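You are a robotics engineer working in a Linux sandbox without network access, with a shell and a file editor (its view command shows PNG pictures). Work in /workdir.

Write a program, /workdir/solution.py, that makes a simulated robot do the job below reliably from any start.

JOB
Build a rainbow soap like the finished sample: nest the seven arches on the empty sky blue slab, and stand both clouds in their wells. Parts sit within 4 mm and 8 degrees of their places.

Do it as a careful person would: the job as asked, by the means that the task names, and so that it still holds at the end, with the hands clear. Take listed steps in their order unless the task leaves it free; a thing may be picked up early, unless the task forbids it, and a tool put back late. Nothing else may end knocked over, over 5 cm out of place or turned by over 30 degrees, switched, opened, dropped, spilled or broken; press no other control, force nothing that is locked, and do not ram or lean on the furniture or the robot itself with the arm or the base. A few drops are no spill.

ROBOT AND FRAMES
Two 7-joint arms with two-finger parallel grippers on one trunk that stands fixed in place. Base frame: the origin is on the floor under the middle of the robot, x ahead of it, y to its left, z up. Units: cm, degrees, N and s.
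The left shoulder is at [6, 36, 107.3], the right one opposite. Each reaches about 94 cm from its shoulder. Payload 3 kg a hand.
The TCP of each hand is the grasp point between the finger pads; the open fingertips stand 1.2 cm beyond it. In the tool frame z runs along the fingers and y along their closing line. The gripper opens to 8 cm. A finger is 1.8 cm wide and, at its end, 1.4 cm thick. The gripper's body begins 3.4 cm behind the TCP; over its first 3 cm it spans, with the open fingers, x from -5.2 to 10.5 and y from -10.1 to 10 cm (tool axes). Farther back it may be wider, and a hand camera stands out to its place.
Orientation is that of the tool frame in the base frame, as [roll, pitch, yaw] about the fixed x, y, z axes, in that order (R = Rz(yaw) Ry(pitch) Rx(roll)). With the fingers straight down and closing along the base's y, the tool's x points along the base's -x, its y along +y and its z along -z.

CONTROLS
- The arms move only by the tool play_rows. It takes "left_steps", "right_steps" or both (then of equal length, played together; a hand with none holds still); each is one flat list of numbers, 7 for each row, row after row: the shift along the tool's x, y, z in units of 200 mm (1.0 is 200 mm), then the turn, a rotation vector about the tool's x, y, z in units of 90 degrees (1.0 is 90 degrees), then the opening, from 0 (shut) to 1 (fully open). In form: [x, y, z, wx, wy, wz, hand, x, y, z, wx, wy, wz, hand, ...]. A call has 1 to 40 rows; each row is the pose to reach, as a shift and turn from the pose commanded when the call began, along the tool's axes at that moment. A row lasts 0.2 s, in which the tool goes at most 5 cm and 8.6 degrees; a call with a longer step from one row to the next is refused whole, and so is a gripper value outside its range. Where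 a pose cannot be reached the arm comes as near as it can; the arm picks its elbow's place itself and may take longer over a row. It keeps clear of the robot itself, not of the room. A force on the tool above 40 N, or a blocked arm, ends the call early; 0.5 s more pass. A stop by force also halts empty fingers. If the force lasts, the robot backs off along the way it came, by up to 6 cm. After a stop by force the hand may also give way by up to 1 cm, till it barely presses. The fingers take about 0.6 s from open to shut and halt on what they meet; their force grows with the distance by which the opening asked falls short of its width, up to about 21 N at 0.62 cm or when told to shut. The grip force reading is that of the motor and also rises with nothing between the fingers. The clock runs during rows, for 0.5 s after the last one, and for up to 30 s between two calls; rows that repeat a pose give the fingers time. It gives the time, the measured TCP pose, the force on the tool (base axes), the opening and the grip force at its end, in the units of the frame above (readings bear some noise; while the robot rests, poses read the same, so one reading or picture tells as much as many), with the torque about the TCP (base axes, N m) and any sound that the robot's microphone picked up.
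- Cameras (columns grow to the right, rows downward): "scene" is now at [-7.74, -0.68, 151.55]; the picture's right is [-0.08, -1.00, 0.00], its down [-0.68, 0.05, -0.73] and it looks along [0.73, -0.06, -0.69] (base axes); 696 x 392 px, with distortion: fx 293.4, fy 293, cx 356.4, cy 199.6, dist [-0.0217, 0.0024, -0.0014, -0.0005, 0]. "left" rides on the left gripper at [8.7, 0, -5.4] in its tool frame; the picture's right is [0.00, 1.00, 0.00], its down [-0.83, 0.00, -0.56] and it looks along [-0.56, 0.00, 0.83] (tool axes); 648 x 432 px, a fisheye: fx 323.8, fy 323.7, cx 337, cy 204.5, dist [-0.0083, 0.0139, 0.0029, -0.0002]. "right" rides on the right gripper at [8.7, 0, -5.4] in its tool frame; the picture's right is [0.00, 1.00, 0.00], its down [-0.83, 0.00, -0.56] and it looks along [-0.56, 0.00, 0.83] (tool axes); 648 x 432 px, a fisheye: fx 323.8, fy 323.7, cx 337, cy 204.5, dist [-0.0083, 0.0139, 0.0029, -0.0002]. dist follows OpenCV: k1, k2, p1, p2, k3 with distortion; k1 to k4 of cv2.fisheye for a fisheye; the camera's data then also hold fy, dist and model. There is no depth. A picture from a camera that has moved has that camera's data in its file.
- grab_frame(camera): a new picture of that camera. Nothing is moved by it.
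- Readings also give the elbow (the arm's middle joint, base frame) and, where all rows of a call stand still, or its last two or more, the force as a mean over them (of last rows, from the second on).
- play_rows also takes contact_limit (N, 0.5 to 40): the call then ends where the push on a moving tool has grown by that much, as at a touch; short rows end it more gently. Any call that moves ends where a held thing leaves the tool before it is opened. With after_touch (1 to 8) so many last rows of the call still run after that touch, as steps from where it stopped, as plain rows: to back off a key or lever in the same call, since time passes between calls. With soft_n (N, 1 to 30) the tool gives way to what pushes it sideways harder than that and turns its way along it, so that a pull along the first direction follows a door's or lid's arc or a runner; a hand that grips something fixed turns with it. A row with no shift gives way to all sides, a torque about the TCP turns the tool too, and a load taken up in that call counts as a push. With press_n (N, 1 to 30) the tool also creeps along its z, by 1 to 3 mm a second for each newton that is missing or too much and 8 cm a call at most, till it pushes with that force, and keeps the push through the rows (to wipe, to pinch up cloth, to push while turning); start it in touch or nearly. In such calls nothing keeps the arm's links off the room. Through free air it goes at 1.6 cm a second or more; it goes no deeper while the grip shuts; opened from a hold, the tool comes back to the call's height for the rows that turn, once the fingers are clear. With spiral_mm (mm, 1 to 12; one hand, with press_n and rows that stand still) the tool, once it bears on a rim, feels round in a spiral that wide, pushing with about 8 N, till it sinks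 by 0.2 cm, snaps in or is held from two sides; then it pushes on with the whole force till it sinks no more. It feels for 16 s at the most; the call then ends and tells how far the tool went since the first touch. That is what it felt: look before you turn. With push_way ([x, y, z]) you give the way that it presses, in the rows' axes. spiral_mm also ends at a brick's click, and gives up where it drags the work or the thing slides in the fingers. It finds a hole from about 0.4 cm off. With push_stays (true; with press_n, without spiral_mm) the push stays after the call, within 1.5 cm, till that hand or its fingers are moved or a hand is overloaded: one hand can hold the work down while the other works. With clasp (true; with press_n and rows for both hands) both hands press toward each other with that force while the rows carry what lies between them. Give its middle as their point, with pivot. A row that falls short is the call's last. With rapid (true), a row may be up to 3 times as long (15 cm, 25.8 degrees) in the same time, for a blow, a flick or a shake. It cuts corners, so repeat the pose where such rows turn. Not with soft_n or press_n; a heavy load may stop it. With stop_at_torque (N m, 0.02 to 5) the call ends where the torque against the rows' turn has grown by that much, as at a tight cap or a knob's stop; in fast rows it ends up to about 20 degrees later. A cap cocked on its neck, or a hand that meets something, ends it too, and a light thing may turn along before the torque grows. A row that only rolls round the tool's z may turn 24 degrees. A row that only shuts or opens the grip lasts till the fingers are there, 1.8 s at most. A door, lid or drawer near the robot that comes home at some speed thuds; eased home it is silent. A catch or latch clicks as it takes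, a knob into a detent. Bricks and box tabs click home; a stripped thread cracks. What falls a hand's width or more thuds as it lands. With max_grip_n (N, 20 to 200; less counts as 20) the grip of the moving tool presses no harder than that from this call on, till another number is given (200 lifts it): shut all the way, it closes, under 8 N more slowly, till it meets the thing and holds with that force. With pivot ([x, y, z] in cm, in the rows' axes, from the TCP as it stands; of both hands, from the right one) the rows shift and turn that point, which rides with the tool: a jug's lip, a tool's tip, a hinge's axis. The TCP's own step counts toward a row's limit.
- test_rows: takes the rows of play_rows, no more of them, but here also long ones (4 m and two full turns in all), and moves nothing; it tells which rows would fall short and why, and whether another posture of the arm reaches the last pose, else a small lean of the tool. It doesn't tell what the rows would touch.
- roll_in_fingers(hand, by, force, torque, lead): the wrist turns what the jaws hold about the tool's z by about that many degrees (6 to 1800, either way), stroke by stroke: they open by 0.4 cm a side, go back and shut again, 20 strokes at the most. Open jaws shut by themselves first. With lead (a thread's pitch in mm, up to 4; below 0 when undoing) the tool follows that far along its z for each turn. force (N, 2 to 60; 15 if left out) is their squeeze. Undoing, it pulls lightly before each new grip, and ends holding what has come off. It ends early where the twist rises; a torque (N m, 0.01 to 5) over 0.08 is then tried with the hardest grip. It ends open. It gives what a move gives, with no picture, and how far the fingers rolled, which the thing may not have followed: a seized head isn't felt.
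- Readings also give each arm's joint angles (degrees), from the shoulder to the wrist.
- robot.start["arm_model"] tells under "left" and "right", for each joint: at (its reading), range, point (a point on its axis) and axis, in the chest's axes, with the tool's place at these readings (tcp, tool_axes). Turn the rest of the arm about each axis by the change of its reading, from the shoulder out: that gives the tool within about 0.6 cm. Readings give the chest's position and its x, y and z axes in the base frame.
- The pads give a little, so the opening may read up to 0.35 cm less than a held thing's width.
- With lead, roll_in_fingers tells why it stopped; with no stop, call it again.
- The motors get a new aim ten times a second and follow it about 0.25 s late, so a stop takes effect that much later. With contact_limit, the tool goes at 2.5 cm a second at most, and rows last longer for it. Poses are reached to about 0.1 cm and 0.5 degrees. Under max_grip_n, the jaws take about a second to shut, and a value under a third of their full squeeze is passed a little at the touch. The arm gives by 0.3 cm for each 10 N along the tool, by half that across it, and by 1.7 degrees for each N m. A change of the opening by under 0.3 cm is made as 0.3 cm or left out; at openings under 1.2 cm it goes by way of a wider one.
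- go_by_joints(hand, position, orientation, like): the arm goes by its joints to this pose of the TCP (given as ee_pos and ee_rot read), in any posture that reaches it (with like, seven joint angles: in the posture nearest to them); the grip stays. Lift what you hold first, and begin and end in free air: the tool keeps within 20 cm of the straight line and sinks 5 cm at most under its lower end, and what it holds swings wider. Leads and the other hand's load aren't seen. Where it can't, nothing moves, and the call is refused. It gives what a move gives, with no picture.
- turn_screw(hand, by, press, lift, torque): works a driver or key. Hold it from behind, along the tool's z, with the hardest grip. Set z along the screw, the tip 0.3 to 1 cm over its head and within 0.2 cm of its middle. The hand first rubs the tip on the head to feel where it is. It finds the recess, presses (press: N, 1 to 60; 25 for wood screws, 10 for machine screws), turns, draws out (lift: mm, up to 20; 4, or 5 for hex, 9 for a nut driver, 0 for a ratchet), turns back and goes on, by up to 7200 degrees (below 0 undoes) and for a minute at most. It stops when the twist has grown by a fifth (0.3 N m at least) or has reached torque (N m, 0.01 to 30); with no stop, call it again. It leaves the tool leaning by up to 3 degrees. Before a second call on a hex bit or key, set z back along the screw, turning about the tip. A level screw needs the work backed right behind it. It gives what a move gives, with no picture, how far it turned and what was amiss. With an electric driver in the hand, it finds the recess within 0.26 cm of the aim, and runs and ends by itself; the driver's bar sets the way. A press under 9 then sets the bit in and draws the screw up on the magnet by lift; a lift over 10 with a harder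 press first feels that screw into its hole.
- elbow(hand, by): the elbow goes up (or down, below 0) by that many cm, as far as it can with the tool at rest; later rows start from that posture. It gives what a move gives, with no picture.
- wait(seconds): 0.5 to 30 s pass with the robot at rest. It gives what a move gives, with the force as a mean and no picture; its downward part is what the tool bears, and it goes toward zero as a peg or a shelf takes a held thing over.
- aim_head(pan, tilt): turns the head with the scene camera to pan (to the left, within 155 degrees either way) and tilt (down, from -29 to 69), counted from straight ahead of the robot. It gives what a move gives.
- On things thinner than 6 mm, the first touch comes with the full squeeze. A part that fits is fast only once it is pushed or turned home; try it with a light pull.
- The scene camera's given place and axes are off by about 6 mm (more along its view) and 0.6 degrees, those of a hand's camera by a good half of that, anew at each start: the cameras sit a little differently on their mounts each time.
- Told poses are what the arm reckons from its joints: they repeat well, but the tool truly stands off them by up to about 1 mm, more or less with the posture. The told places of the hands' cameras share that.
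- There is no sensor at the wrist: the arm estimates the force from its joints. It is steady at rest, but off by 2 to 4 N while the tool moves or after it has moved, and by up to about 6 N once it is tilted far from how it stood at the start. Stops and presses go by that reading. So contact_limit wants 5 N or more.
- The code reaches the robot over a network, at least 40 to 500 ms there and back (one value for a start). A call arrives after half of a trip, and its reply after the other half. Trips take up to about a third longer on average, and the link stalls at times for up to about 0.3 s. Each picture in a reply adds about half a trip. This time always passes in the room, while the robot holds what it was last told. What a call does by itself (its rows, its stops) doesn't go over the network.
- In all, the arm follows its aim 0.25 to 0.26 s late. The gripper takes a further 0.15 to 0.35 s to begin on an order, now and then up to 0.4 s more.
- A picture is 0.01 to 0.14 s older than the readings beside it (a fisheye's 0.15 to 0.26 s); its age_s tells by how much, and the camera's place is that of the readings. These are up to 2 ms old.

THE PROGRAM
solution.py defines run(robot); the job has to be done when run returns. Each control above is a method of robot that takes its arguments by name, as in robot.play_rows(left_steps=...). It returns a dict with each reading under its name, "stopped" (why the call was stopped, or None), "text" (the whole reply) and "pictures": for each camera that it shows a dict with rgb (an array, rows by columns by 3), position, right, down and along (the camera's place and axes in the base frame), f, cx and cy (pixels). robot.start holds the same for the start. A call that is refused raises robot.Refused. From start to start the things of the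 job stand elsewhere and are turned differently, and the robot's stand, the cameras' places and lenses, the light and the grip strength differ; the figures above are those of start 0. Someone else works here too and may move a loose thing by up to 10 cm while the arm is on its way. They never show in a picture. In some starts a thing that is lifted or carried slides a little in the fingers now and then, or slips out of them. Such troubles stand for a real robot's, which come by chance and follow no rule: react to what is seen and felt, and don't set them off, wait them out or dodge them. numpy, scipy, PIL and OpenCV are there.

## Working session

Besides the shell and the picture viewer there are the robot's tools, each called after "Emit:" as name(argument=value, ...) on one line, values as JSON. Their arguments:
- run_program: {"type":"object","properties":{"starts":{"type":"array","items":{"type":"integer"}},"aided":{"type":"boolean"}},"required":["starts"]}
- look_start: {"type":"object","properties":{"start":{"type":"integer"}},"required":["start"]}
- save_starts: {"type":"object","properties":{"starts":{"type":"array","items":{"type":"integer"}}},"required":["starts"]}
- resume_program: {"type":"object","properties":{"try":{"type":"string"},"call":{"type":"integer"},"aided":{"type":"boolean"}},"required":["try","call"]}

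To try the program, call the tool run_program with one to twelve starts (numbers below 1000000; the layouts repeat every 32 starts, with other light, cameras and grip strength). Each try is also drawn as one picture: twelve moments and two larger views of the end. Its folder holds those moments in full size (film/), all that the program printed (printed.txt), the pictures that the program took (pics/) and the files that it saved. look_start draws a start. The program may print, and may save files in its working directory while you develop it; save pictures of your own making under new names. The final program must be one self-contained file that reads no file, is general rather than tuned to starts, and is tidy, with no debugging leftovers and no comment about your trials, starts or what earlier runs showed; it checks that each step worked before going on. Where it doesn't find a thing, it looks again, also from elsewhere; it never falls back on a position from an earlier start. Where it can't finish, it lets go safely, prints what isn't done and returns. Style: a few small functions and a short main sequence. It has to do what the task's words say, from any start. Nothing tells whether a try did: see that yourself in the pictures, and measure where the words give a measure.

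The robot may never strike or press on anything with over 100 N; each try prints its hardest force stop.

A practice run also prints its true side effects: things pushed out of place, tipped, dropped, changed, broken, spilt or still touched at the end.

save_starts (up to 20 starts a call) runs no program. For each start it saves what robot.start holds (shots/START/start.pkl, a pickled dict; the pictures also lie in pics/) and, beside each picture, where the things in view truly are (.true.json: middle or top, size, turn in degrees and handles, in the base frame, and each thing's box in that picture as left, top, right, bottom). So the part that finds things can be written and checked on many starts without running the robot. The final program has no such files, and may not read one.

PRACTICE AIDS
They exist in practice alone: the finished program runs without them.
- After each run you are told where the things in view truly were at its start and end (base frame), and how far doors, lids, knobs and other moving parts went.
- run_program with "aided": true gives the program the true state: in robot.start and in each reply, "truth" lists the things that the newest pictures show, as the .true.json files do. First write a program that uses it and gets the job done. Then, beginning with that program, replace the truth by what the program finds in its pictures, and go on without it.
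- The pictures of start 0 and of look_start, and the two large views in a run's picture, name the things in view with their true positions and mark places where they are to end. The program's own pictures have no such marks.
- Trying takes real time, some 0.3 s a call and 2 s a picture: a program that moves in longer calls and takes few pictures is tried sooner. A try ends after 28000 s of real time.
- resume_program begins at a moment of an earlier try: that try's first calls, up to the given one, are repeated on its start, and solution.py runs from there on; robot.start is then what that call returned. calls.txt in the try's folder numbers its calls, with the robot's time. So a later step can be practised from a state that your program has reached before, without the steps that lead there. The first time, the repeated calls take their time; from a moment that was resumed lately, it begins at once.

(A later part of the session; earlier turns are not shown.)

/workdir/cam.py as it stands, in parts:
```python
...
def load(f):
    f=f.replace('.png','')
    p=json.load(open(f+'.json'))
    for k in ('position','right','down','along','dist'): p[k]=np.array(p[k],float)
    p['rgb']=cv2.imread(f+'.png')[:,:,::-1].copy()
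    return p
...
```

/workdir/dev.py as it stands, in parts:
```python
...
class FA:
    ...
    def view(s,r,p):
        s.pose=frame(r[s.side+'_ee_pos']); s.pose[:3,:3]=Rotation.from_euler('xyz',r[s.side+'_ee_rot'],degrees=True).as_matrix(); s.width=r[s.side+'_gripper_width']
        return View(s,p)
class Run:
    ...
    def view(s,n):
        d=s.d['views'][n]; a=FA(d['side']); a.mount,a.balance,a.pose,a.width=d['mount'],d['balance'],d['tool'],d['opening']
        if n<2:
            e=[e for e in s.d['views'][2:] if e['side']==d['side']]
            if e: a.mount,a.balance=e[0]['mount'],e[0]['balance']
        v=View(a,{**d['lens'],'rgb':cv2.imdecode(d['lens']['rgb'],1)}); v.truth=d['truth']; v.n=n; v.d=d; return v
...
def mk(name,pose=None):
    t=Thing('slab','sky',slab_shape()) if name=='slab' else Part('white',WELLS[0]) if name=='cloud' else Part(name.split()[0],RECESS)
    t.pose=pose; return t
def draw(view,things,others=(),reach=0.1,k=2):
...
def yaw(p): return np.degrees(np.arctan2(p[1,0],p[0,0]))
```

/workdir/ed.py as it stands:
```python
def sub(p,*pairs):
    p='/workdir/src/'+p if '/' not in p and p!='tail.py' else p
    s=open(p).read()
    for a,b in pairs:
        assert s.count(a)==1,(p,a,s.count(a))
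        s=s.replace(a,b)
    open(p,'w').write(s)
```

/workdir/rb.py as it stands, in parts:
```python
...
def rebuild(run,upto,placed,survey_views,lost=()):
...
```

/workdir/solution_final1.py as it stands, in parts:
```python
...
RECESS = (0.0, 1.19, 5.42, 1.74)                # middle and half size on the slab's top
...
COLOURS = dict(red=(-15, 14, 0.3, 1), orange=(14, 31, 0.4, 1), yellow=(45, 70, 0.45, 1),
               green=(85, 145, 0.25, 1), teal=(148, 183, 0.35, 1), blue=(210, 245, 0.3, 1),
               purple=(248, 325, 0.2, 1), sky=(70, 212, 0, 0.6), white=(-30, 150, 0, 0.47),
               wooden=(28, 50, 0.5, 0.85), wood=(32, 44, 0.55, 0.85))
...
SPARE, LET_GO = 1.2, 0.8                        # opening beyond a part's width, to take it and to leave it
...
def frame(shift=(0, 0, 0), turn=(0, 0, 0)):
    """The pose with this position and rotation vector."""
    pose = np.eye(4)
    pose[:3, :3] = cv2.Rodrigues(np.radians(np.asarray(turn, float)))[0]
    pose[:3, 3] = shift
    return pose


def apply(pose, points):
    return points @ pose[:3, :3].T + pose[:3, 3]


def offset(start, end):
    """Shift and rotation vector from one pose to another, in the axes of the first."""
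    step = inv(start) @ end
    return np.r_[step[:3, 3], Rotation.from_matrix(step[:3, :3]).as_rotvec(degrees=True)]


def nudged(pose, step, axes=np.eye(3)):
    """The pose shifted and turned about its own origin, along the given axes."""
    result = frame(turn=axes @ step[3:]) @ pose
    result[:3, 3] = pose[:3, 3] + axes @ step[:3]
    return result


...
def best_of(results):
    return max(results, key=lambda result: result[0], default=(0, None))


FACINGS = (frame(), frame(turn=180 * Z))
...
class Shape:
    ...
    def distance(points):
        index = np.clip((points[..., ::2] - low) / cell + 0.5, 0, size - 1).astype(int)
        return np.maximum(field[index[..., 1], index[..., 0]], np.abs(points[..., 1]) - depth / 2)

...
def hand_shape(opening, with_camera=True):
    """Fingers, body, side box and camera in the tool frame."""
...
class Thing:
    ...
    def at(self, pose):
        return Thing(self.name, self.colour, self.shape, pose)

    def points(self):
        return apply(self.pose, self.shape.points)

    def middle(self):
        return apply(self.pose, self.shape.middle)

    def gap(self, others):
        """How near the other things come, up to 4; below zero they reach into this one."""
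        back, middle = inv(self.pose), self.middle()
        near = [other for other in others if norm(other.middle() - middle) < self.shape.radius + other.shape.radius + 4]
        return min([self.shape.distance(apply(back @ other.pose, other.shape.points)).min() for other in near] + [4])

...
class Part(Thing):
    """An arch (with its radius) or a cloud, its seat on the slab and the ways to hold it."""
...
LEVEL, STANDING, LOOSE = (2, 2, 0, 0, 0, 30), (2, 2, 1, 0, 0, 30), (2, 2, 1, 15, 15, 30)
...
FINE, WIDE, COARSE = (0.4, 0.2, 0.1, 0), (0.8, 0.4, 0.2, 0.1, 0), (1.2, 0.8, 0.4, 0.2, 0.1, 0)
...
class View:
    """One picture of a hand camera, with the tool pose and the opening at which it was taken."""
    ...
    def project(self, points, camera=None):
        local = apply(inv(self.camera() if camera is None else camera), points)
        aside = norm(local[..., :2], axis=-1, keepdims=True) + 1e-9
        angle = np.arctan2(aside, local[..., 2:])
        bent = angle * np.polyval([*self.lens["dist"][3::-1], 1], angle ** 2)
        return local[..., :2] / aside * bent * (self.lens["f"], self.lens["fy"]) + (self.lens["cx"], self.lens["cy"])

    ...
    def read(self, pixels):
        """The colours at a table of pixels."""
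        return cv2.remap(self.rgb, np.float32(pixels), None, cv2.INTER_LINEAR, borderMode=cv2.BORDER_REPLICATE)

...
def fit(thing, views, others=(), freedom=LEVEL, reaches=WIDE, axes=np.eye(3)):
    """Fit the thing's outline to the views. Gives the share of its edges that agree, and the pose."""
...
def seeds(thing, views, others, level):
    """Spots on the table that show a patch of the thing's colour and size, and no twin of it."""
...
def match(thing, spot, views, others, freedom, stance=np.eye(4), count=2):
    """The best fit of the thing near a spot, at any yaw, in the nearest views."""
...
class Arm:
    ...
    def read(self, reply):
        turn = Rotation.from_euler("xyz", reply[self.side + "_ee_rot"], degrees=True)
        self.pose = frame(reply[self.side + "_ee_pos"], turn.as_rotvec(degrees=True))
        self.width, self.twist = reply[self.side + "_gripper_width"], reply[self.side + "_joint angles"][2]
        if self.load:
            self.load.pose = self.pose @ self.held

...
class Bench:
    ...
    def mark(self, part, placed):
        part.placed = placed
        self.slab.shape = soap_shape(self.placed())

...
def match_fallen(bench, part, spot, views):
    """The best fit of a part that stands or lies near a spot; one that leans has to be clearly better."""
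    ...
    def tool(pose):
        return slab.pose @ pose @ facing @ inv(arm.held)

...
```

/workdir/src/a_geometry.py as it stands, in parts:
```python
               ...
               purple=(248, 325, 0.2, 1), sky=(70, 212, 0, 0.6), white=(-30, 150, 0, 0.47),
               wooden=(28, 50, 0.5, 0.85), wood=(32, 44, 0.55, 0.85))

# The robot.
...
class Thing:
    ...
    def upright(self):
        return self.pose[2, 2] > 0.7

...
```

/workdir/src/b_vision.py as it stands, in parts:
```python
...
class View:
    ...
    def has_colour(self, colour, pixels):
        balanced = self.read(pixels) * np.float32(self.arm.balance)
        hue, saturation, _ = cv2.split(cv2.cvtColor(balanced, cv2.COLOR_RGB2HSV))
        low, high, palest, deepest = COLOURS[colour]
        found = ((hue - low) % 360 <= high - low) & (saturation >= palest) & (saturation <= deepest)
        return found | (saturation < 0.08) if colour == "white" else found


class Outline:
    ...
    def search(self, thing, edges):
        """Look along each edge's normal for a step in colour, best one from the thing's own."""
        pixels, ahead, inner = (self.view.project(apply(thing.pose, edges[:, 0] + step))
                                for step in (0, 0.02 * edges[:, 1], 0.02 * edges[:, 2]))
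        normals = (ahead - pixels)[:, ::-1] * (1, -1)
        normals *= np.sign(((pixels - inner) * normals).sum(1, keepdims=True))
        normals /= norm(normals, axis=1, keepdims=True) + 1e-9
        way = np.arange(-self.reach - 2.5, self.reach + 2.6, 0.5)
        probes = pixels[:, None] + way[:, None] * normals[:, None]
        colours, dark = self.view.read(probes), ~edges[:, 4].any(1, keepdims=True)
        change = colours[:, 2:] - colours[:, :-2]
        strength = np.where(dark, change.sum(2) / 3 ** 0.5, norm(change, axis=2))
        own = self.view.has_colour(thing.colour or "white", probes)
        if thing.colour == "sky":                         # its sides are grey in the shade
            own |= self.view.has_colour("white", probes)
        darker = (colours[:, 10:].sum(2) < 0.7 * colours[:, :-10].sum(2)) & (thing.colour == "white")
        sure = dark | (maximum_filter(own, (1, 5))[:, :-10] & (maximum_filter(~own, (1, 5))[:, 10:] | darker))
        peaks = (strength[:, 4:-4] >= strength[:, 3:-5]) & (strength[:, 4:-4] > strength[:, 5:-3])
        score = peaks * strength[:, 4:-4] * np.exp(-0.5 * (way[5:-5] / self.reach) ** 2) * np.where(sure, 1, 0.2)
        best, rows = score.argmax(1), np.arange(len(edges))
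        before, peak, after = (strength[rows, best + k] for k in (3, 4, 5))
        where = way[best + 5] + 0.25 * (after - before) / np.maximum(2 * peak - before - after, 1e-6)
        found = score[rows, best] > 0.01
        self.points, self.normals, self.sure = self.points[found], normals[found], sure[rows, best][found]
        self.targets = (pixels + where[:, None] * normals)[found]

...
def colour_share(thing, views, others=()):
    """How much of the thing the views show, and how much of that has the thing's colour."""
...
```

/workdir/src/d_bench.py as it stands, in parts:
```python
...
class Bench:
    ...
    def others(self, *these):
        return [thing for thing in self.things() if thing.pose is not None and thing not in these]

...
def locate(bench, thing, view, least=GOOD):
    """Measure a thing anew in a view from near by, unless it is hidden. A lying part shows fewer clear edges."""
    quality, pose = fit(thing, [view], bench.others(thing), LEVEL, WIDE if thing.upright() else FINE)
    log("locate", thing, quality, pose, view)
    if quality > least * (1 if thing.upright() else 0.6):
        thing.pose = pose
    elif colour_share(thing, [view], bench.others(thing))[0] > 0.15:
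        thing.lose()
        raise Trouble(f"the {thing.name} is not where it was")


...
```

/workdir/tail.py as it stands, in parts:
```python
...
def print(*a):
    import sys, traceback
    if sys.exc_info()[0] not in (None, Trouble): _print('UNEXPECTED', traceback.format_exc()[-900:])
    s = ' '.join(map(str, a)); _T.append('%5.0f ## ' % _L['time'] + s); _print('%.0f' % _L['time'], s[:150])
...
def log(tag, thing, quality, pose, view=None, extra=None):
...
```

View /workdir/v/a.png

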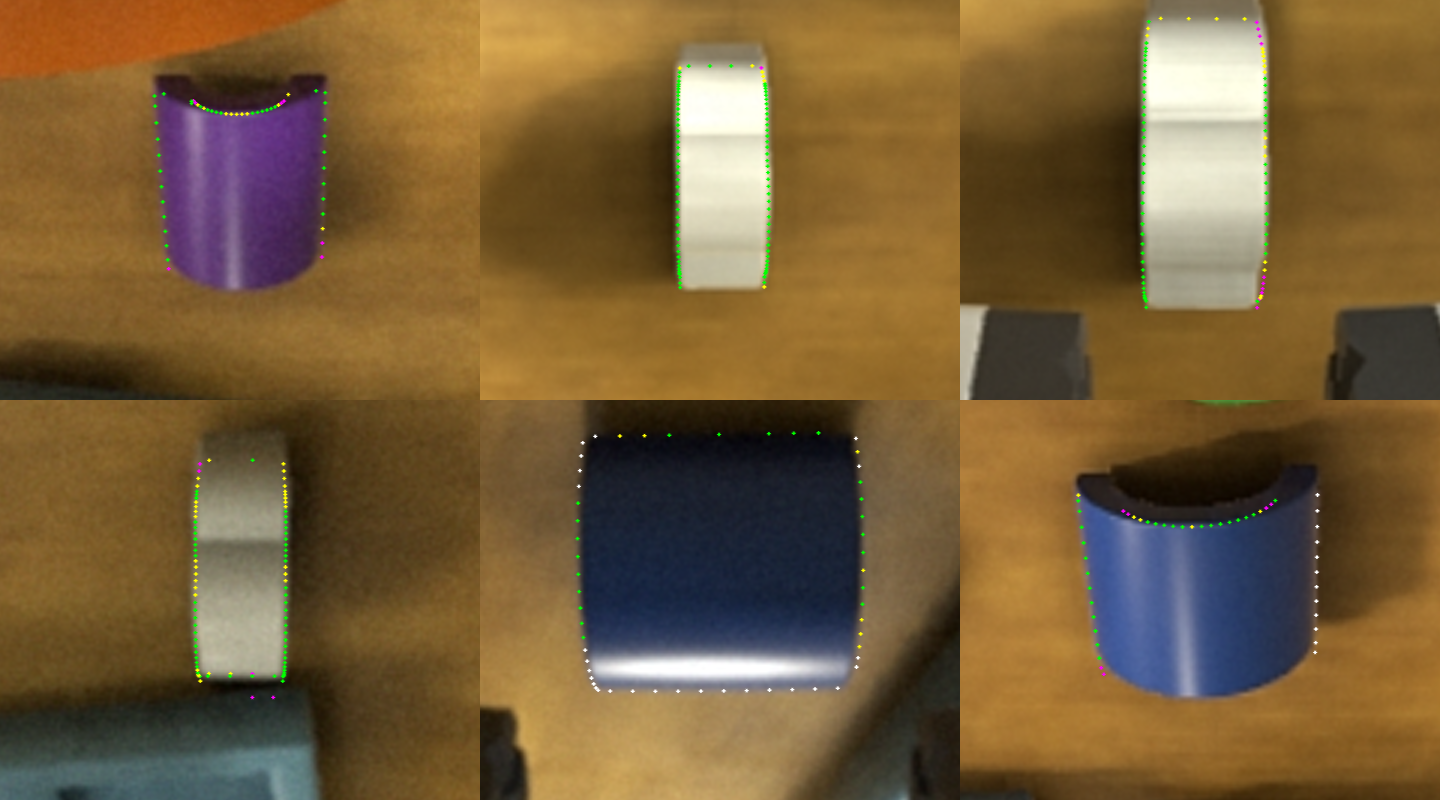

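```bash
cd /workdir && cat > ev_locate.py <<'E'
from dev import *
import dev, collections, time
rng=np.random.default_rng(0)
def cases():
    for d in sorted(glob.glob('runs/03[57]_*')+glob.glob('runs/04[24]_*')):
        r=Run(d[5:])
        for tag,name,q,pose,k in r.d['log']:
            if tag=='locate' and name!='slab' and pose[2,2]>.99 and k is not None:
                v=r.view(k); p=mk(name,pose); key='cloud' if name=='cloud' else p.colour+' soap arch'
                T=[t for t in v.truth if key in t['name']]
                if not T: continue
                t=min(T,key=lambda t:norm(t['centre']-p.middle()))
                if t['tilt']!=0 or norm(t['centre']-p.middle())>1: continue
                yield d[5:],k,v,p.at(frame((*t['centre'][:2],pose[2,3]),t['yaw']*Z))
def polish(thing,views,others=()):
    best=fit(thing,views,others,LEVEL,WIDE)
    if best[0]>0.9: return best
    starts=[best[1]@frame(0.4*w) for w in (X,-X,Y,-Y)]
    return best_of([best]+[fit(thing.at(s),views,others,LEVEL,FINE[1:]) for s in starts])
if __name__=='__main__':
    R=collections.defaultdict(list); has=View.has_colour
    def pale(self,colour,pixels):
        f=has(self,colour,pixels)
        if colour in ('blue','purple','teal'):
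            s=cv2.cvtColor(self.read(pixels)*np.float32(self.arm.balance),cv2.COLOR_RGB2HSV)[...,1]
            f=f|(s<0.4)
        return f
    for d,k,v,t in cases():
        st=t.at(nudged(t.pose,np.r_[rng.normal(0,.2,2),0,0,0,rng.normal(0,2)]))
        a=rng.uniform(0,6.28); neg=t.at(nudged(t.pose,np.r_[rng.uniform(2,6)*np.array([np.cos(a),np.sin(a)]),0,0,0,rng.normal(0,20)]))
        for vn,h in (('A',has),('B',pale)):
            if vn=='B' and t.colour not in ('blue','purple','teal'): continue
            View.has_colour=h
            for fn,f in (('plain',lambda s:fit(s,[v],[],LEVEL,WIDE)),('polish',lambda s:polish(s,[v]))):
                q,p=f(st); qn,pn=f(neg)
                R[t.colour,vn,fn].append((q,norm((p-t.pose)[:2,3]),qn if norm((pn-t.pose)[:2,3])>.6 else 0))
    for k in sorted(R):
        a=np.array(R[k]); print(k,len(a),'q',np.percentile(a[:,0],[0,5,25,50]).round(2),'err',np.percentile(a[:,1],[50,95,100]).round(2),(a[:,1]>.25).sum(),'neg',np.percentile(a[:,2],[90,97,100]).round(2))
E
time python3 ev_locate.py
```

```text
('blue', 'A', 'plain') 86 q [0.33 0.37 0.87 0.96] err [0.06 0.33 0.39] 5 neg [0.09 0.14 0.2 ]
('blue', 'A', 'polish') 86 q [0.38 0.39 0.87 0.96] err [0.06 0.13 0.24] 0 neg [0.1  0.18 0.26]
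('blue', 'B', 'plain') 86 q [0.75 0.85 0.95 0.99] err [0.06 0.13 0.24] 0 neg [0.09 0.13 0.24]
('blue', 'B', 'polish') 86 q [0.75 0.85 0.95 0.99] err [0.06 0.13 0.24] 0 neg [0.12 0.2  0.25]
('green', 'A', 'plain') 77 q [0.64 0.86 0.94 0.96] err [0.06 0.14 0.16] 0 neg [0.13 0.26 0.48]
('green', 'A', 'polish') 77 q [0.64 0.86 0.94 0.96] err [0.06 0.14 0.16] 0 neg [0.14 0.26 0.31]
('orange', 'A', 'plain') 76 q [0.78 0.83 0.95 0.98] err [0.06 0.12 0.13] 0 neg [0.16 0.28 0.35]
('orange', 'A', 'polish') 76 q [0.78 0.85 0.95 0.98] err [0.06 0.12 0.13] 0 neg [0.2  0.33 0.37]
('purple', 'A', 'plain') 89 q [0.41 0.68 0.94 0.98] err [0.07 0.17 0.31] 1 neg [0.04 0.13 0.24]
('purple', 'A', 'polish') 89 q [0.45 0.68 0.94 0.98] err [0.07 0.16 0.21] 0 neg [0.07 0.14 0.24]
('purple', 'B', 'plain') 89 q [0.43 0.7  0.96 1.  ] err [0.07 0.17 0.31] 1 neg [0.11 0.13 0.3 ]
('purple', 'B', 'polish') 89 q [0.49 0.71 0.96 1.  ] err [0.07 0.16 0.21] 0 neg [0.14 0.2  0.3 ]
('red', 'A', 'plain') 68 q [0.6  0.68 0.79 0.81] err [0.05 0.17 0.2 ] 0 neg [0.24 0.33 0.39]
('red', 'A', 'polish') 68 q [0.65 0.71 0.79 0.82] err [0.05 0.17 0.2 ] 0 neg [0.28 0.34 0.39]
('teal', 'A', 'plain') 80 q [0.69 0.78 0.95 0.97] err [0.06 0.15 0.2 ] 0 neg [0.14 0.24 0.34]
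('teal', 'A', 'polish') 80 q [0.69 0.78 0.95 0.97] err [0.06 0.15 0.2 ] 0 neg [0.14 0.25 0.34]
('teal', 'B', 'plain') 80 q [0.69 0.89 0.97 1.  ] err [0.06 0.15 0.2 ] 0 neg [0.11 0.24 0.29]
('teal', 'B', 'polish') 80 q [0.7  0.9  0.97 1.  ] err [0.06 0.15 0.2 ] 0 neg [0.18 0.26 0.34]
('white', 'A', 'plain') 159 q [0.66 0.89 0.98 1.  ] err [0.06 0.15 0.51] 3 neg [0.15 0.21 0.71]
('white', 'A', 'polish') 159 q [0.76 0.9  0.98 1.  ] err [0.06 0.15 0.17] 0 neg [0.17 0.27 0.87]
('yellow', 'A', 'plain') 70 q [0.7  0.82 0.91 0.95] err [0.06 0.12 0.13] 0 neg [0.2  0.35 0.38]
('yellow', 'A', 'polish') 70 q [0.7  0.83 0.91 0.95] err [0.06 0.12 0.13] 0 neg [0.21 0.32 0.43]
real	4m40.604s
user	4m36.859s
sys	0m0.750s
```

```bash
cd /workdir && cat > ev_dusk.py <<'E'
from dev import *
import collections
R=collections.defaultdict(list); has=View.has_colour
def mkv(rng_):
    COLOURS['dusk']=rng_
    def f(self,colour,pixels):
        COLOURS['dusk']=rng_
        return has(self,colour,pixels)|has(self,'dusk',pixels) if colour in ('blue','purple') else has(self,colour,pixels)
    return f
V=dict(A=has,B=mkv((212,380,0,.45)),C=mkv((212,385,0,.6)))
for d in sorted(glob.glob('runs/03[57]_*')+glob.glob('runs/04[024]_*')):
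    r=Run(d[5:])
    for tag,name,q,pose,k in r.d['log']:
        if tag in ('locate','load','verify','seek') and name[:4] in ('blue','purp') and k is not None and q>.25:
            v=r.view(k); t=mk(name,pose)
            for vn,h in V.items():
                View.has_colour=h
                q2,p=best_of(fit(t.at(pose@frame(s*Y)),[v],[],(.3,.3,0,0,0,2),FINE[1:]) for s in (0,.35,-.35))
                R[t.colour,tag,vn].append((q2,norm((p-pose)[:2,3])))
for k in sorted(R):
    a=np.array(R[k]); print(k,len(a),'q',np.percentile(a[:,0],[0,5,25,50]).round(2),'move',np.percentile(a[:,1],[50,95,100]).round(2))
E
time python3 ev_dusk.py
```

```text
('blue', 'load', 'A') 80 q [0.39 0.77 0.83 0.9 ] move [0.   0.01 0.03]
('blue', 'load', 'B') 80 q [0.71 0.74 0.88 0.96] move [0.   0.02 0.04]
('blue', 'load', 'C') 80 q [0.69 0.74 0.79 0.91] move [0.   0.02 0.11]
('blue', 'locate', 'A') 102 q [0.38 0.39 0.87 0.96] move [0.   0.35 0.4 ]
('blue', 'locate', 'B') 102 q [0.82 0.88 0.96 0.99] move [0.   0.35 0.39]
('blue', 'locate', 'C') 102 q [0.82 0.9  0.97 0.99] move [0.   0.35 0.39]
('blue', 'seek', 'A') 11 q [0.51 0.51 0.52 0.67] move [0.02 0.04 0.05]
('blue', 'seek', 'B') 11 q [0.57 0.6  0.81 0.85] move [0.02 0.05 0.05]
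('blue', 'seek', 'C') 11 q [0.57 0.61 0.84 0.87] move [0.02 0.04 0.05]
('blue', 'verify', 'A') 45 q [0.65 0.67 0.89 0.92] move [0.01 0.03 0.04]
('blue', 'verify', 'B') 45 q [0.65 0.67 0.91 0.94] move [0.01 0.03 0.04]
('blue', 'verify', 'C') 45 q [0.65 0.66 0.91 0.94] move [0.01 0.02 0.03]
('purple', 'load', 'A') 87 q [0.74 0.81 0.95 0.97] move [0.   0.   0.01]
('purple', 'load', 'B') 87 q [0.79 0.86 0.97 1.  ] move [0.   0.01 0.11]
('purple', 'load', 'C') 87 q [0.79 0.86 0.96 1.  ] move [0.   0.01 0.11]
('purple', 'locate', 'A') 109 q [0.43 0.7  0.95 0.98] move [0.   0.   0.37]
('purple', 'locate', 'B') 109 q [0.49 0.74 0.97 1.  ] move [0.   0.   0.35]
('purple', 'locate', 'C') 109 q [0.5  0.78 0.99 1.  ] move [0.   0.01 0.35]
('purple', 'seek', 'A') 3 q [0.64 0.64 0.65 0.66] move [0.02 0.02 0.02]
('purple', 'seek', 'B') 3 q [0.78 0.78 0.81 0.85] move [0.01 0.02 0.02]
('purple', 'seek', 'C') 3 q [0.89 0.9  0.92 0.95] move [0.02 0.02 0.02]
('purple', 'verify', 'A') 41 q [0.58 0.67 0.88 0.91] move [0.01 0.04 0.22]
('purple', 'verify', 'B') 41 q [0.59 0.7  0.89 0.92] move [0.01 0.06 0.07]
('purple', 'verify', 'C') 41 q [0.61 0.85 0.9  0.92] move [0.01 0.06 0.07]
real	1m33.729s
user	1m30.951s
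sys	0m1.417s
```

```bash
cd /workdir && python3 - <<'E'
from ed import sub
sub('a_geometry.py',
('''               wooden=(28, 50, 0.5, 0.85), wood=(32, 44, 0.55, 0.85))
''','''               dusk=(212, 380, 0, 0.45), wooden=(28, 50, 0.5, 0.85), wood=(32, 44, 0.55, 0.85))
IN_SHADE = dict(sky="white", blue="dusk", purple="dusk")
'''))
sub('b_vision.py',
('''        if thing.colour == "sky":                         # its sides are grey in the shade
            own |= self.view.has_colour("white", probes)
''','''        if thing.colour in IN_SHADE:
            own |= self.view.has_colour(IN_SHADE[thing.colour], probes)
'''))
sub('d_bench.py',
('''    quality, pose = fit(thing, [view], bench.others(thing), LEVEL, WIDE if thing.upright() else FINE)
    log("locate", thing, quality, pose, view)
''','''    others = bench.others(thing)
    quality, pose = fit(thing, [view], others, LEVEL, WIDE if thing.upright() else FINE)
    if quality < 0.9 and thing in bench.parts:          # a crease may have been taken for the outline
        starts = [thing.at(nudged(pose, np.r_[0.4 * way, 0, 0, 0], view.tool[:3, :3]) ) for way in (X, -X)]
    log("locate", thing, quality, pose, view)
'''))
sub('d_bench.py',
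('''        starts = [thing.at(nudged(pose, np.r_[0.4 * way, 0, 0, 0], view.tool[:3, :3]) ) for way in (X, -X)]
''','''        starts = [pose, *(frame(0.4 * frame(turn=yaw * Z)[:3, 0]) @ pose for yaw in range(0, 360, 60))]
        quality, pose = best_of(fit(thing.at(start), [view], others, LEVEL, FINE[1:]) for start in starts)
'''),
('''    elif colour_share(thing, [view], bench.others(thing))[0] > 0.15:
''','''    elif colour_share(thing, [view], others)[0] > 0.15:
'''))
E
cat runs/043_start28/pics/1195_left.json; echo; ls runs/043_start28/pics/*.png | sed 's/.*\///; s/.png//' | sort -n | tail -40 | tr '\n' ' '; cat plan_test.py | head -40
```

```text
{"position": [68.1, 18.92, 106.82], "right": [-0.0014, 1.0, 0.0026], "down": [0.8975, 0.0002, 0.441], "along": [0.441, 0.0029, -0.8975], "f": 323.8, "cx": 337.0, "cy": 204.5, "fy": 323.7, "dist": [-0.0083, 0.0139, 0.0029, -0.0002], "model": "fisheye", "age_s": 0.162}
1131_left 1134_left 1136_left 1138_left 1141_left 1143_left 1145_left 1148_left 1150_left 1152_left 1155_right 1156_left 1159_right 1160_left 1163_right 1164_left 1167_left 1169_left 1172_left 1175_left 1177_left 1179_left 1183_left 1185_left 1187_left 1190_right 1191_left 1194_right 1195_left 1198_right 1199_left 1203_left 1205_left 1208_left 1211_left 1213_left 1215_left 1218_left 1220_left 1222_left from reach import *
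import time
for n in map(int,sys.argv[1:]):
    b=world(n); t=time.time()
    if b.slab.pose is None: continue
    b.room=np.full(GRID.shape[:2],9.)
    ok=within_reach(b,b.slab.pose,1); r=''
    if not ok:
        pull,swept=plan_pull(b); arm,h=plan_hook(b,pull) if 0 else (None,None)
        r=(pull,[p.name for p in b.parts if p.pose is not None and p.gap(swept)<2.2])
    print(n,ok,r,round(time.time()-t,1),flush=True)
```

```bash
cd /workdir && cat > off28.py <<'E'
from rb import *
r,b,vs=rebuild('044_start28',7,0,[0,1])
import pickle
def told(side):
    p=json.load(open(sorted(glob.glob(f'runs/043_start28/pics/000_{side}.json'))[0]))
    return p
def cam(p):
    return frame(p['position'],Rotation.from_matrix(np.transpose([p[k] for k in ('right','down','along')])).as_rotvec(degrees=True))
D={d['side']:d for d in r.d['views'][8:12]}
def pic(name):
    p=json.load(open(f'runs/043_start28/pics/{name}.json')); side=name.split('_')[1]
    a=FA(side); a.mount,a.balance=D[side]['mount'],D[side]['balance']
    d=D[side]; tm=inv(d['tool'])@cam(d['lens'])
    a.pose=cam(p)@inv(tm); a.width=0. if side=='left' else 8.
    return View(a,{**p,'rgb':cv2.imread(f'runs/043_start28/pics/{name}.png')[:,:,::-1].copy()})
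b.slab.pose=frame((75.7,2.0,76),-85*Z)
for p in b.parts[:6]: b.mark(p,True)
b.parts[7].pose=frame((69,0,76),-90*Z); b.parts[8].pose=frame((70.4,-6.4,76),-42*Z)
red=b.parts[6]; red.pose=None
if __name__=='__main__':
    print(b.sample.pose[:3,3],yaw(b.sample.pose))
    far=[pic(n) for n in ('1190_right','1191_left','1194_right','1195_left','1198_right','1199_left')]
    print(seeds(red,far,b.others(),76))
    for n in ('1203_left','1205_left','1208_left','1211_left','1213_left','1215_left','1218_left','1220_left','1222_left'): print(n,pic(n).tool[:3,3])
    for names in (('1203_left','1205_left','1208_left'),('1211_left','1213_left','1215_left'),('1218_left','1220_left','1222_left')):
        near=[pic(n) for n in names]
        print(seeds(red,near,b.others(),76), 'sample', fit(b.sample,near,[],STANDING)[0],offset(b.sample.pose,fit(b.sample,near,[],STANDING)[1]))
        for spot in [np.array([73.2,14.1,76]),np.array([74.5,14.1,76])]+seeds(red,near,b.others(),76)[:1]:
            q,p=match_fallen(b,red,spot,near); print(spot,round(q,2),red.at(p).middle(),p[2,:3])
E
python3 off28.py
```

```text
[79.95 17.44 75.73] -91.88530957540269
[array([73.4, 10. , 76. ]), array([72.6, 18. , 76. ])]
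1203_left [68.97 17.12 88.99]
1205_left [68.96 17.16 88.97]
1208_left [68.92 17.16 88.98]
1211_left [67.39 12.82 89.  ]
1213_left [67.4  12.83 88.95]
1215_left [67.35 12.86 88.97]
1218_left [70.41 11.39 88.91]
1220_left [70.43 11.4  88.96]
1222_left [70.35 11.36 88.98]
[array([84.2, 16.4, 76. ]), array([73. ,  9.6, 76. ]), array([73., 18., 76.])] sample 0.7181467181467182 [ 0.02 -0.33  0.28  0.    0.   -0.46]
[73.2 14.1 76. ] 0.64 [73.18 14.04 78.5 ] [-0.    0.93  0.37]
[74.5 14.1 76. ] 0.64 [73.18 14.05 78.5 ] [-0.01  0.93  0.37]
[84.2 16.4 76. ] 0.0 [82.93 16.43 77.7 ] [0. 1. 0.]
[array([84.2, 16.8, 76. ]), array([73. ,  9.2, 76. ]), array([72.2, 18.4, 76. ])] sample 0.7254901960784313 [-0.02 -0.28  0.26  0.    0.   -0.41]
[73.2 14.1 76. ] 0.59 [73.22 14.07 78.49] [0.   0.93 0.37]
[74.5 14.1 76. ] 0.58 [73.23 14.07 78.49] [0.   0.93 0.37]
[84.2 16.8 76. ] 0.0 [82.51 16.36 77.7 ] [0. 1. 0.]
[array([83.8, 16.4, 76. ]), array([72.6, 18.4, 76. ])] sample 0.7242990654205608 [-0.01 -0.32  0.26  0.    0.   -0.38]
[73.2 14.1 76. ] 0.63 [73.22 14.04 78.48] [0.01 0.93 0.37]
[74.5 14.1 76. ] 0.63 [73.22 14.04 78.48] [0.01 0.93 0.37]
[83.8 16.4 76. ] 0.0 [82.93 17.42 77.7 ] [0. 1. 0.]
```

```bash
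cd /workdir && python3 - <<'E'
import cv2,glob,numpy as np,json
def L(run): return sorted(glob.glob(f'runs/{run}/pics/*.png'),key=lambda s:int(s.split('/')[-1].split('_')[0]))
for run in ('043_start24','043_start25'):
    print(run,' '.join('%s(%d,%d,%d)'%(s.split('/')[-1][:-4].replace('_right','r').replace('_left','l'),*json.load(open(s[:-3]+'json'))['position']) for s in L(run)[3:62]))
E
grep -v "play_rows$\|grab_frame$" runs/043_start25/calls.txt | head
```

```text
043_start24 004r(62,-18,116) 005l(63,17,116) 009r(68,5,94) 012r(66,-5,94) 014r(76,-9,94) 021l(77,11,94) 024l(67,6,94) 026l(69,-3,94) 035r(70,-7,90) 037r(70,-7,86) 043r(68,-22,92) 054l(61,8,90) 056l(61,8,86) 061l(68,8,91) 071l(86,0,92) 076l(83,-2,90) 081r(62,-18,116) 082l(63,17,116) 086r(66,6,94) 089r(64,-4,94) 093r(74,-8,94) 099l(74,10,94) 101l(64,5,94) 104l(66,-4,94) 111r(76,-4,89) 116r(73,-1,87) 121r(66,-14,90) 123r(66,-14,84) 130r(62,-18,116) 131l(63,17,116) 134r(68,-19,106) 136l(68,18,106) 139r(58,-34,111) 140l(58,33,111) 144r(68,-5,94) 146r(65,-15,94) 148r(73,-21,94) 152r(66,-14,90) 154r(66,-14,85) 158r(73,-7,91) 160r(72,-8,87) 166r(72,-8,86) 173l(68,9,89) 175l(68,9,84) 180l(77,9,90) 182l(77,9,85) 187l(77,10,85) 194r(68,-22,90) 196r(68,-22,86) 200r(72,-8,92) 203r(72,-7,88) 208r(72,-7,87) 214l(69,21,90) 216l(69,21,86) 220l(76,8,92) 222l(76,8,89) 228l(76,8,88) 234r(66,-27,89) 236r(66,-27,86)
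043_start25 004r(63,-17,116) 005l(63,18,116) 009l(72,1,94) 012l(62,-1,94) 014l(63,-12,94) 020r(76,-10,94) 022r(72,-19,94) 025r(80,-26,94) 029r(82,-36,90) 032r(82,-36,85) 037r(66,-32,91) 049l(68,1,88) 051l(69,1,83) 056l(74,32,89) 067r(80,-33,90) 069r(80,-33,86) 074r(63,-18,116) 075l(63,18,116) 079r(68,-19,106) 080l(68,19,106) 083r(58,-34,111) 084l(58,34,111) 088r(69,-19,94) 090r(63,-29,94) 093r(71,-36,94) 098r(84,-23,90) 100r(84,-22,86) 106r(75,3,91) 115r(76,-16,88) 120r(71,-18,85) 123r(69,-32,93) 125r(69,-32,87) 130r(63,-17,116) 131l(62,18,116) 137r(85,-31,87) 139r(85,-31,81) 145r(63,-17,116) 146l(62,17,116) 152r(85,-31,86) 154r(85,-32,81) 159r(62,-17,116) 160l(62,17,116) 165r(74,-30,95) 167r(74,-30,89) 171r(75,-29,95) 179r(67,-33,91) 181r(67,-33,86) 186r(82,-24,92) 188r(83,-24,88) 193r(82,-24,88) 199l(75,30,90) 201l(75,30,85) 206l(68,16,91) 217r(76,23,95) 220r(76,23,89) 228r(82,-15,95) 230r(82,-15,91) 236r(82,-16,90) 242r(87,-41,90)
76 222.6 s elbow
83 234.6 s elbow
183 458.9 s elbow
192 478.5 s elbow
205 506.6 s elbow
214 527.8 s elbow
295 679.8 s elbow
```

```bash
cd /workdir && cat > pv.py <<'E'
import cv2,glob,numpy as np,sys
ims=[]
for a in sys.argv[2:]:
    run,ns=a.split(':')
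    for n in ns.split(','):
        f=[s for s in glob.glob(f'runs/{run}/pics/{int(n):03d}_*.png')][0]
        im=cv2.resize(cv2.imread(f),(486,324)); cv2.putText(im,run[-2:]+':'+n,(5,20),0,.7,(255,255,255),2); ims.append(im)
c=int(sys.argv[1])
while len(ims)%c: ims.append(ims[0]*0)
cv2.imwrite('v/a.png',np.vstack([np.hstack(ims[i:i+c]) for i in range(0,len(ims),c)]))
E
python3 pv.py 4 043_start24:71,76,111,116 043_start25:123,125,137,139,152,154,165,167
```

```text
(no output)
```

View /workdir/v/a.png

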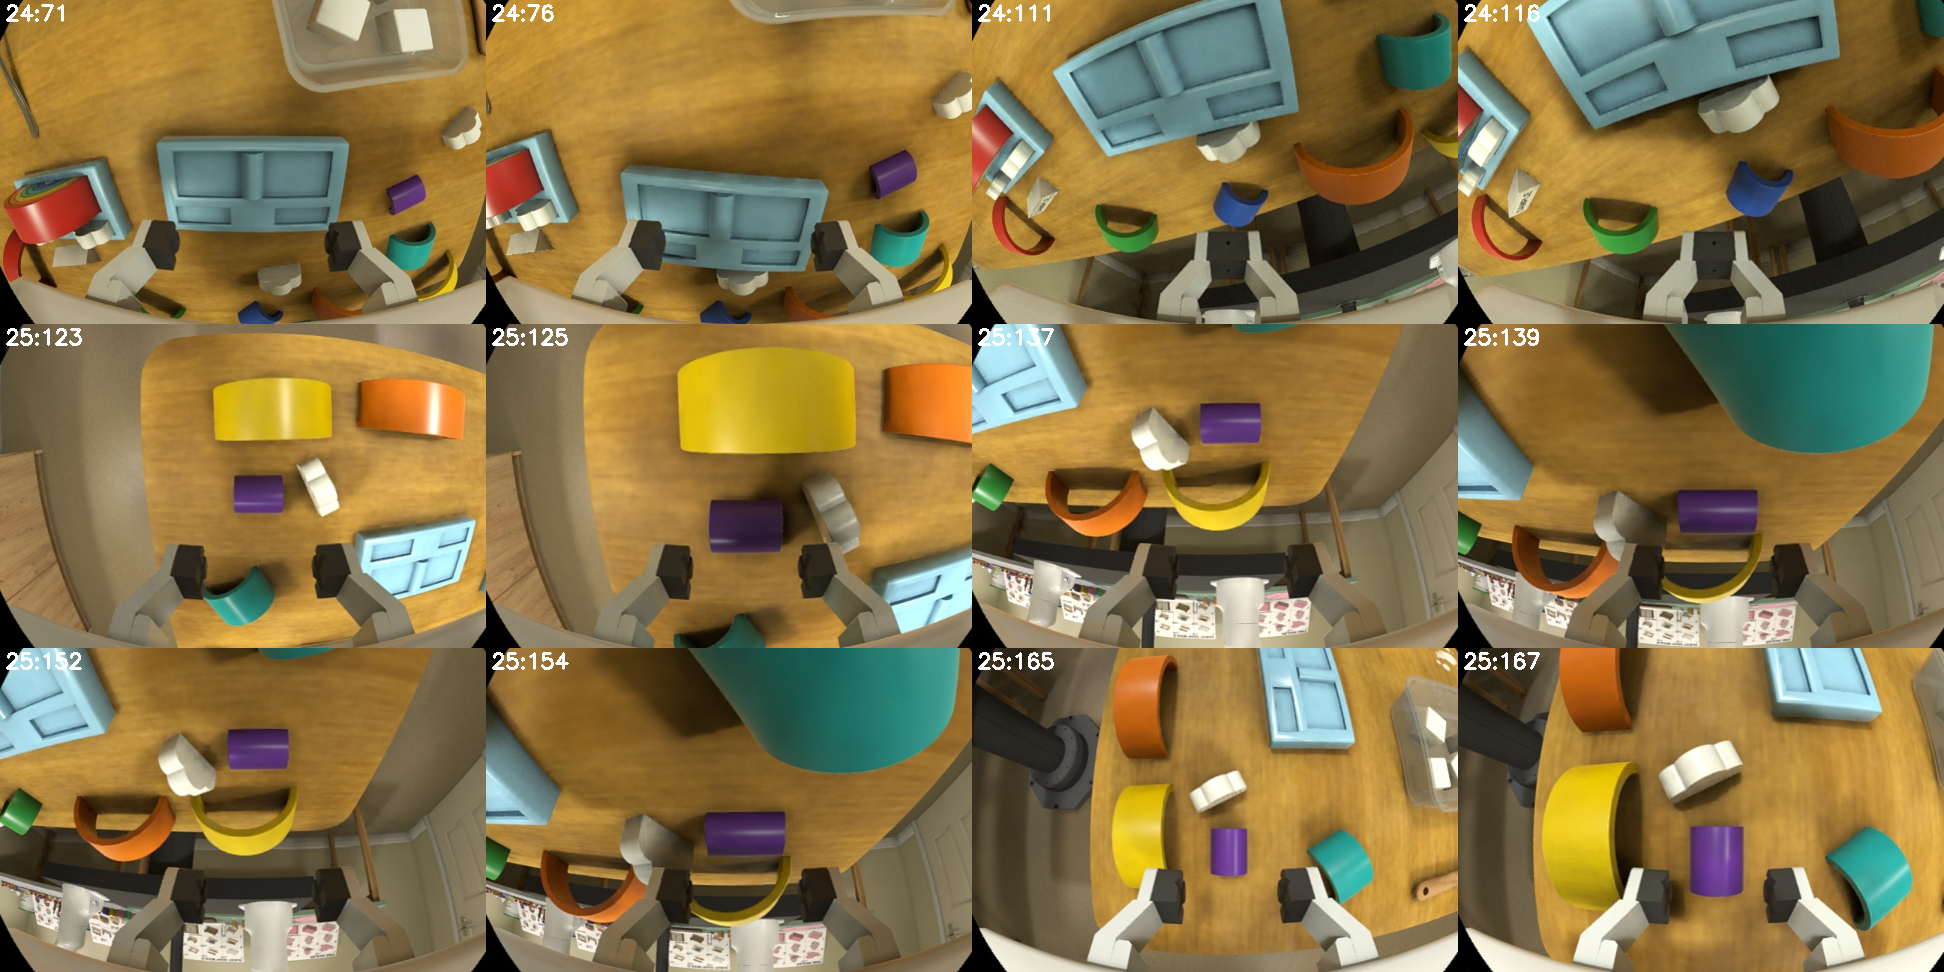

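```bash
cd /workdir && cat > offpic.py <<'E'
from rb import *
def cam(p): return frame(p['position'],Rotation.from_matrix(np.transpose([p[k] for k in ('right','down','along')])).as_rotvec(degrees=True))
def loader(run,logged):
    r=Run(logged); D={d['side']:d for d in r.d['views'][8:40]}
    def pic(n,width=4.6):
        f=glob.glob(f'runs/{run}/pics/{n:03d}_*.json')[0]; p=json.load(open(f)); side=f[:-5].split('_')[-1]; d=D[side]
        a=FA(side); a.mount,a.balance=d['mount'],d['balance']; a.pose=cam(p)@inv(inv(d['tool'])@cam(d['lens'])); a.width=width
        return View(a,{**p,'rgb':cv2.imread(f[:-4]+'png')[:,:,::-1].copy()})
    return pic
E
python3 - <<'E'
from offpic import *
pic=loader('043_start25','044_start25')
V=[pic(123),pic(165),pic(152)]
T={}
for c,spot in (('purple',(77,-32)),('white',(76.5,-27)),('teal',(83.8,-33.7)),('yellow',(69.1,-31))):
    p=Part(c,RECESS); q,p.pose=match(p,np.array([*spot,76.]),V[:2],[],LEVEL); T[c]=p; print(c,round(q,2),p.pose[:3,3],round(yaw(p.pose)))
for n in (125,139,154,167):
    v=pic(n); pur=T['purple']
    best=min(((norm(offset(pur.pose@f@g.pose,v.tool)[3:]),i,k) for i,g in enumerate(pur.grips) for k,f in enumerate(FACINGS)))
    g=pur.grips[best[1]]; tool=pur.pose@FACINGS[best[2]]@g.pose
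    h=Thing('h',None,hand_shape(g.width+SPARE),tool); hn=Thing('h',None,hand_shape(g.width+SPARE,False),tool)
    print(n,best,g.width,round(g.cost*40),(v.tool-tool)[:3,3],{c:(round(float(h.gap([t])),2),round(float(hn.gap([t])),2)) for c,t in T.items()})
E
sed -n '118,160p' runs/043_start25/calls.txt | tr '\n' ';'
```

```text
purple 0.0 [ 77.74 -32.33  76.  ] 180
white 0.98 [ 74.16 -27.64  76.  ] 32
teal 0.86 [ 83.73 -33.7   76.  ] 119
yellow 0.93 [ 69.04 -31.02  76.  ] 92
125 (np.float64(0.2300570974315646), 5, 1) 3.4 22 [-2.88  0.24  1.84] {'purple': (0.6, 0.6), 'white': (1.35, 1.35), 'teal': (1.04, 1.04), 'yellow': (4.0, 4.0)}
139 (np.float64(0.32544318028189456), 6, 0) 3.4 22 [-2.65  0.42  1.85] {'purple': (0.6, 0.6), 'white': (1.35, 1.35), 'teal': (1.17, 1.17), 'yellow': (4.0, 4.0)}
154 (np.float64(0.5948807863296031), 6, 0) 3.4 22 [-2.74  0.38  1.88] {'purple': (0.6, 0.6), 'white': (1.35, 1.35), 'teal': (1.17, 1.17), 'yellow': (4.0, 4.0)}
167 (np.float64(0.4199174969832503), 12, 0) 2.8 82 [-2.8   0.49  1.91] {'purple': (0.6, 0.6), 'white': (2.14, 2.14), 'teal': (-0.06, -0.06), 'yellow': (2.15, 2.15)}
118 314.4 s grab_frame;119 314.6 s grab_frame;120 317.5 s play_rows;121 321.1 s play_rows;122 325.9 s play_rows;123 328.8 s play_rows;124 328.9 s grab_frame;125 332.4 s play_rows;126 332.6 s grab_frame;127 334.1 s play_rows;128 338.7 s play_rows;129 341.7 s play_rows;130 345.3 s play_rows;131 345.5 s grab_frame;132 345.7 s grab_frame;133 348.4 s play_rows;134 352.1 s play_rows;135 356.3 s play_rows;136 356.4 s grab_frame;137 360.2 s play_rows;138 360.3 s grab_frame;139 362.5 s play_rows;140 364.6 s play_rows;141 366.6 s play_rows;142 366.7 s grab_frame;143 370.1 s play_rows;144 373.2 s play_rows;145 374.6 s play_rows;146 376.6 s play_rows;147 378.2 s play_rows;148 382.4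 s play_rows;149 382.5 s grab_frame;150 386.1 s play_rows;151 386.2 s grab_frame;152 388.4 s play_rows;153 390.5 s play_rows;154 394.5 s play_rows;155 394.6 s grab_frame;156 397.9 s play_rows;157 398.1 s grab_frame;158 399.9 s play_rows;159 404.1 s play_rows;160 405.6 s play_rows;
```

```bash
cd /workdir && python3 - <<'E'
from offpic import *
pic=loader('043_start25','044_start25')
V=[pic(123),pic(165),pic(152)]
T={}
for c,spot in (('purple',(75,-32)),('white',(74.2,-27.6)),('teal',(83.8,-33.7)),('yellow',(69.1,-31))):
    p=Part(c,RECESS); q,p.pose=match(p,np.array([*spot,76.]),V[:2],[],LEVEL); T[c]=p; print(c,round(q,2),p.pose[:3,3],round(yaw(p.pose)))
for n in (125,139,154,167):
    v=pic(n); pur=T['purple']
    best=min(((norm(offset(pur.pose@f@g.pose,v.tool)[3:]),i,k) for i,g in enumerate(pur.grips) for k,f in enumerate(FACINGS)))
    g=pur.grips[best[1]]; tool=pur.pose@FACINGS[best[2]]@g.pose
    h=Thing('h',None,hand_shape(g.width+SPARE),tool); hn=Thing('h',None,hand_shape(g.width+SPARE,False),tool)
    print(n,g.width,round(g.cost*40),(v.tool-tool)[:3,3],'low',h.points()[:,2].min().round(2),{c:(round(float(h.gap([t])),2),round(float(hn.gap([t])),2)) for c,t in T.items()})
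    for c,t in T.items():
        P=apply(inv(tool),t.points()); d=h.shape.distance(P); print('   ',c,P[d.argmin()])
E
cat exp_touch.py | head -30; grep -h "STOP.*force on the tool" runs/0[34]*/log.txt | wc -l
```

```text
purple 1.0 [ 74.91 -31.96  76.  ] 2
white 0.97 [ 74.16 -27.63  76.  ] 32
teal 0.86 [ 83.73 -33.7   76.  ] 119
yellow 0.93 [ 69.04 -31.02  76.  ] 92
125 3.4 22 [-0.04 -0.16  1.84] low 76.4 {'purple': (0.6, 0.6), 'white': (0.18, 0.18), 'teal': (0.97, 0.97), 'yellow': (2.91, 2.91)}
    purple [-1.2  -1.7   1.28]
    white [ 0.88  3.95 -0.42]
    teal [-6.22 -2.19 -3.43]
    yellow [ 3.81 -2.75  3.54]
139 3.4 22 [0.19 0.03 1.85] low 76.4 {'purple': (0.6, 0.6), 'white': (0.18, 0.18), 'teal': (0.39, 2.39), 'yellow': (2.91, 2.91)}
    purple [0.68 1.7  0.78]
    white [-0.88 -3.95 -0.42]
    teal [ 8.7   1.63 -4.41]
    yellow [-3.81  2.75  3.54]
154 3.4 22 [ 0.1  -0.01  1.88] low 76.4 {'purple': (0.6, 0.6), 'white': (0.18, 0.18), 'teal': (0.39, 2.39), 'yellow': (2.91, 2.91)}
    purple [0.68 1.7  0.78]
    white [-0.88 -3.95 -0.42]
    teal [ 8.7   1.63 -4.41]
    yellow [-3.81  2.75  3.54]
167 2.8 82 [-0.01  0.12  1.91] low 76.17 {'purple': (0.6, 0.6), 'white': (1.92, 1.92), 'teal': (1.15, 1.15), 'yellow': (0.11, 0.11)}
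    purple [-1.2  -1.4   1.16]
    white [ 2.82 -1.98  3.12]
    teal [-1.84  8.01 -2.25]
    yellow [-0.94 -4.11 -0.68]


def run(robot):
    bench = Bench(robot); survey(bench); slab = bench.slab
    part = bench.parts[-1]
    spot = next(free_spots(bench, bench.parts[4]))
    arm = bench.free_arms(spot[:3, 3])[-1]
    print('table', bench.table, spot[:3, 3])
    for opening in (4.0,):
        arm.grip(opening)
        yaw = np.degrees(np.arctan2(spot[1, 0], spot[0, 0])) + 90
        yaw = (yaw + 90) % 180 - 90
        tool = pointing_down((*spot[:2, 3], 76 + 1.8), yaw)
        bench.travel(arm, tool)
        arm.ease(tool)
        for z in (1.6, 1.4, 1.3, 1.2, 1.1, 1.0, 0.9, 0.8, 0.7):
            arm.move(pointing_down((*spot[:2, 3], 76 + z), yaw), step=0.3, contact_limit=15)
            print(opening, z, '%.2f' % (arm.pose[2, 3] - 76), _f(_L['force']))
            if _L['force'][2] > 9: break
        arm.look()
        arm.move(raised(arm.aim, 4))
46
```

```bash
cd /workdir && python3 - <<'E'
from dev import *
r=Run('044_start25')
ims=[]
for n in (60,):
    v=r.view(n); k=7; im=draw(v,[],k=k); y=v.opening/2; print(v.opening)
    def line(a,b,c):
        P=v.project(np.linspace(a,b,12),v.arm.mount); cv2.polylines(im,[np.int32((P+.5)*k)],False,c,1,cv2.LINE_AA)
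    for s in (1,-1):
        for z in np.arange(-2.5,1.3,0.5): line((.9,s*y,z),(.9,s*(y+3),z),(0,255,255) if z==0 else (200,200,0))
        for w in np.arange(0,3.1,0.5): line((.9,s*(y+w),-2.5),(.9,s*(y+w),1),(200,200,0))
        prof=[(0,1.2),(1.4,1.2),(1.4,-.6),(2,-.6),(2,-1.3),(2.7,-1.3),(2.7,-2.5)]
        for a,b in zip(prof,prof[1:]): line((.9,s*(y+a[0]),a[1]),(.9,s*(y+b[0]),b[1]),(0,0,255))
    c=np.int32(v.project(np.array([.9,0,-.5]),v.arm.mount)*k)
    cv2.imwrite('v/a.png',im[c[1]-450:c[1]+500,c[0]-950:c[0]+950])
E
```

```text
2.52
```

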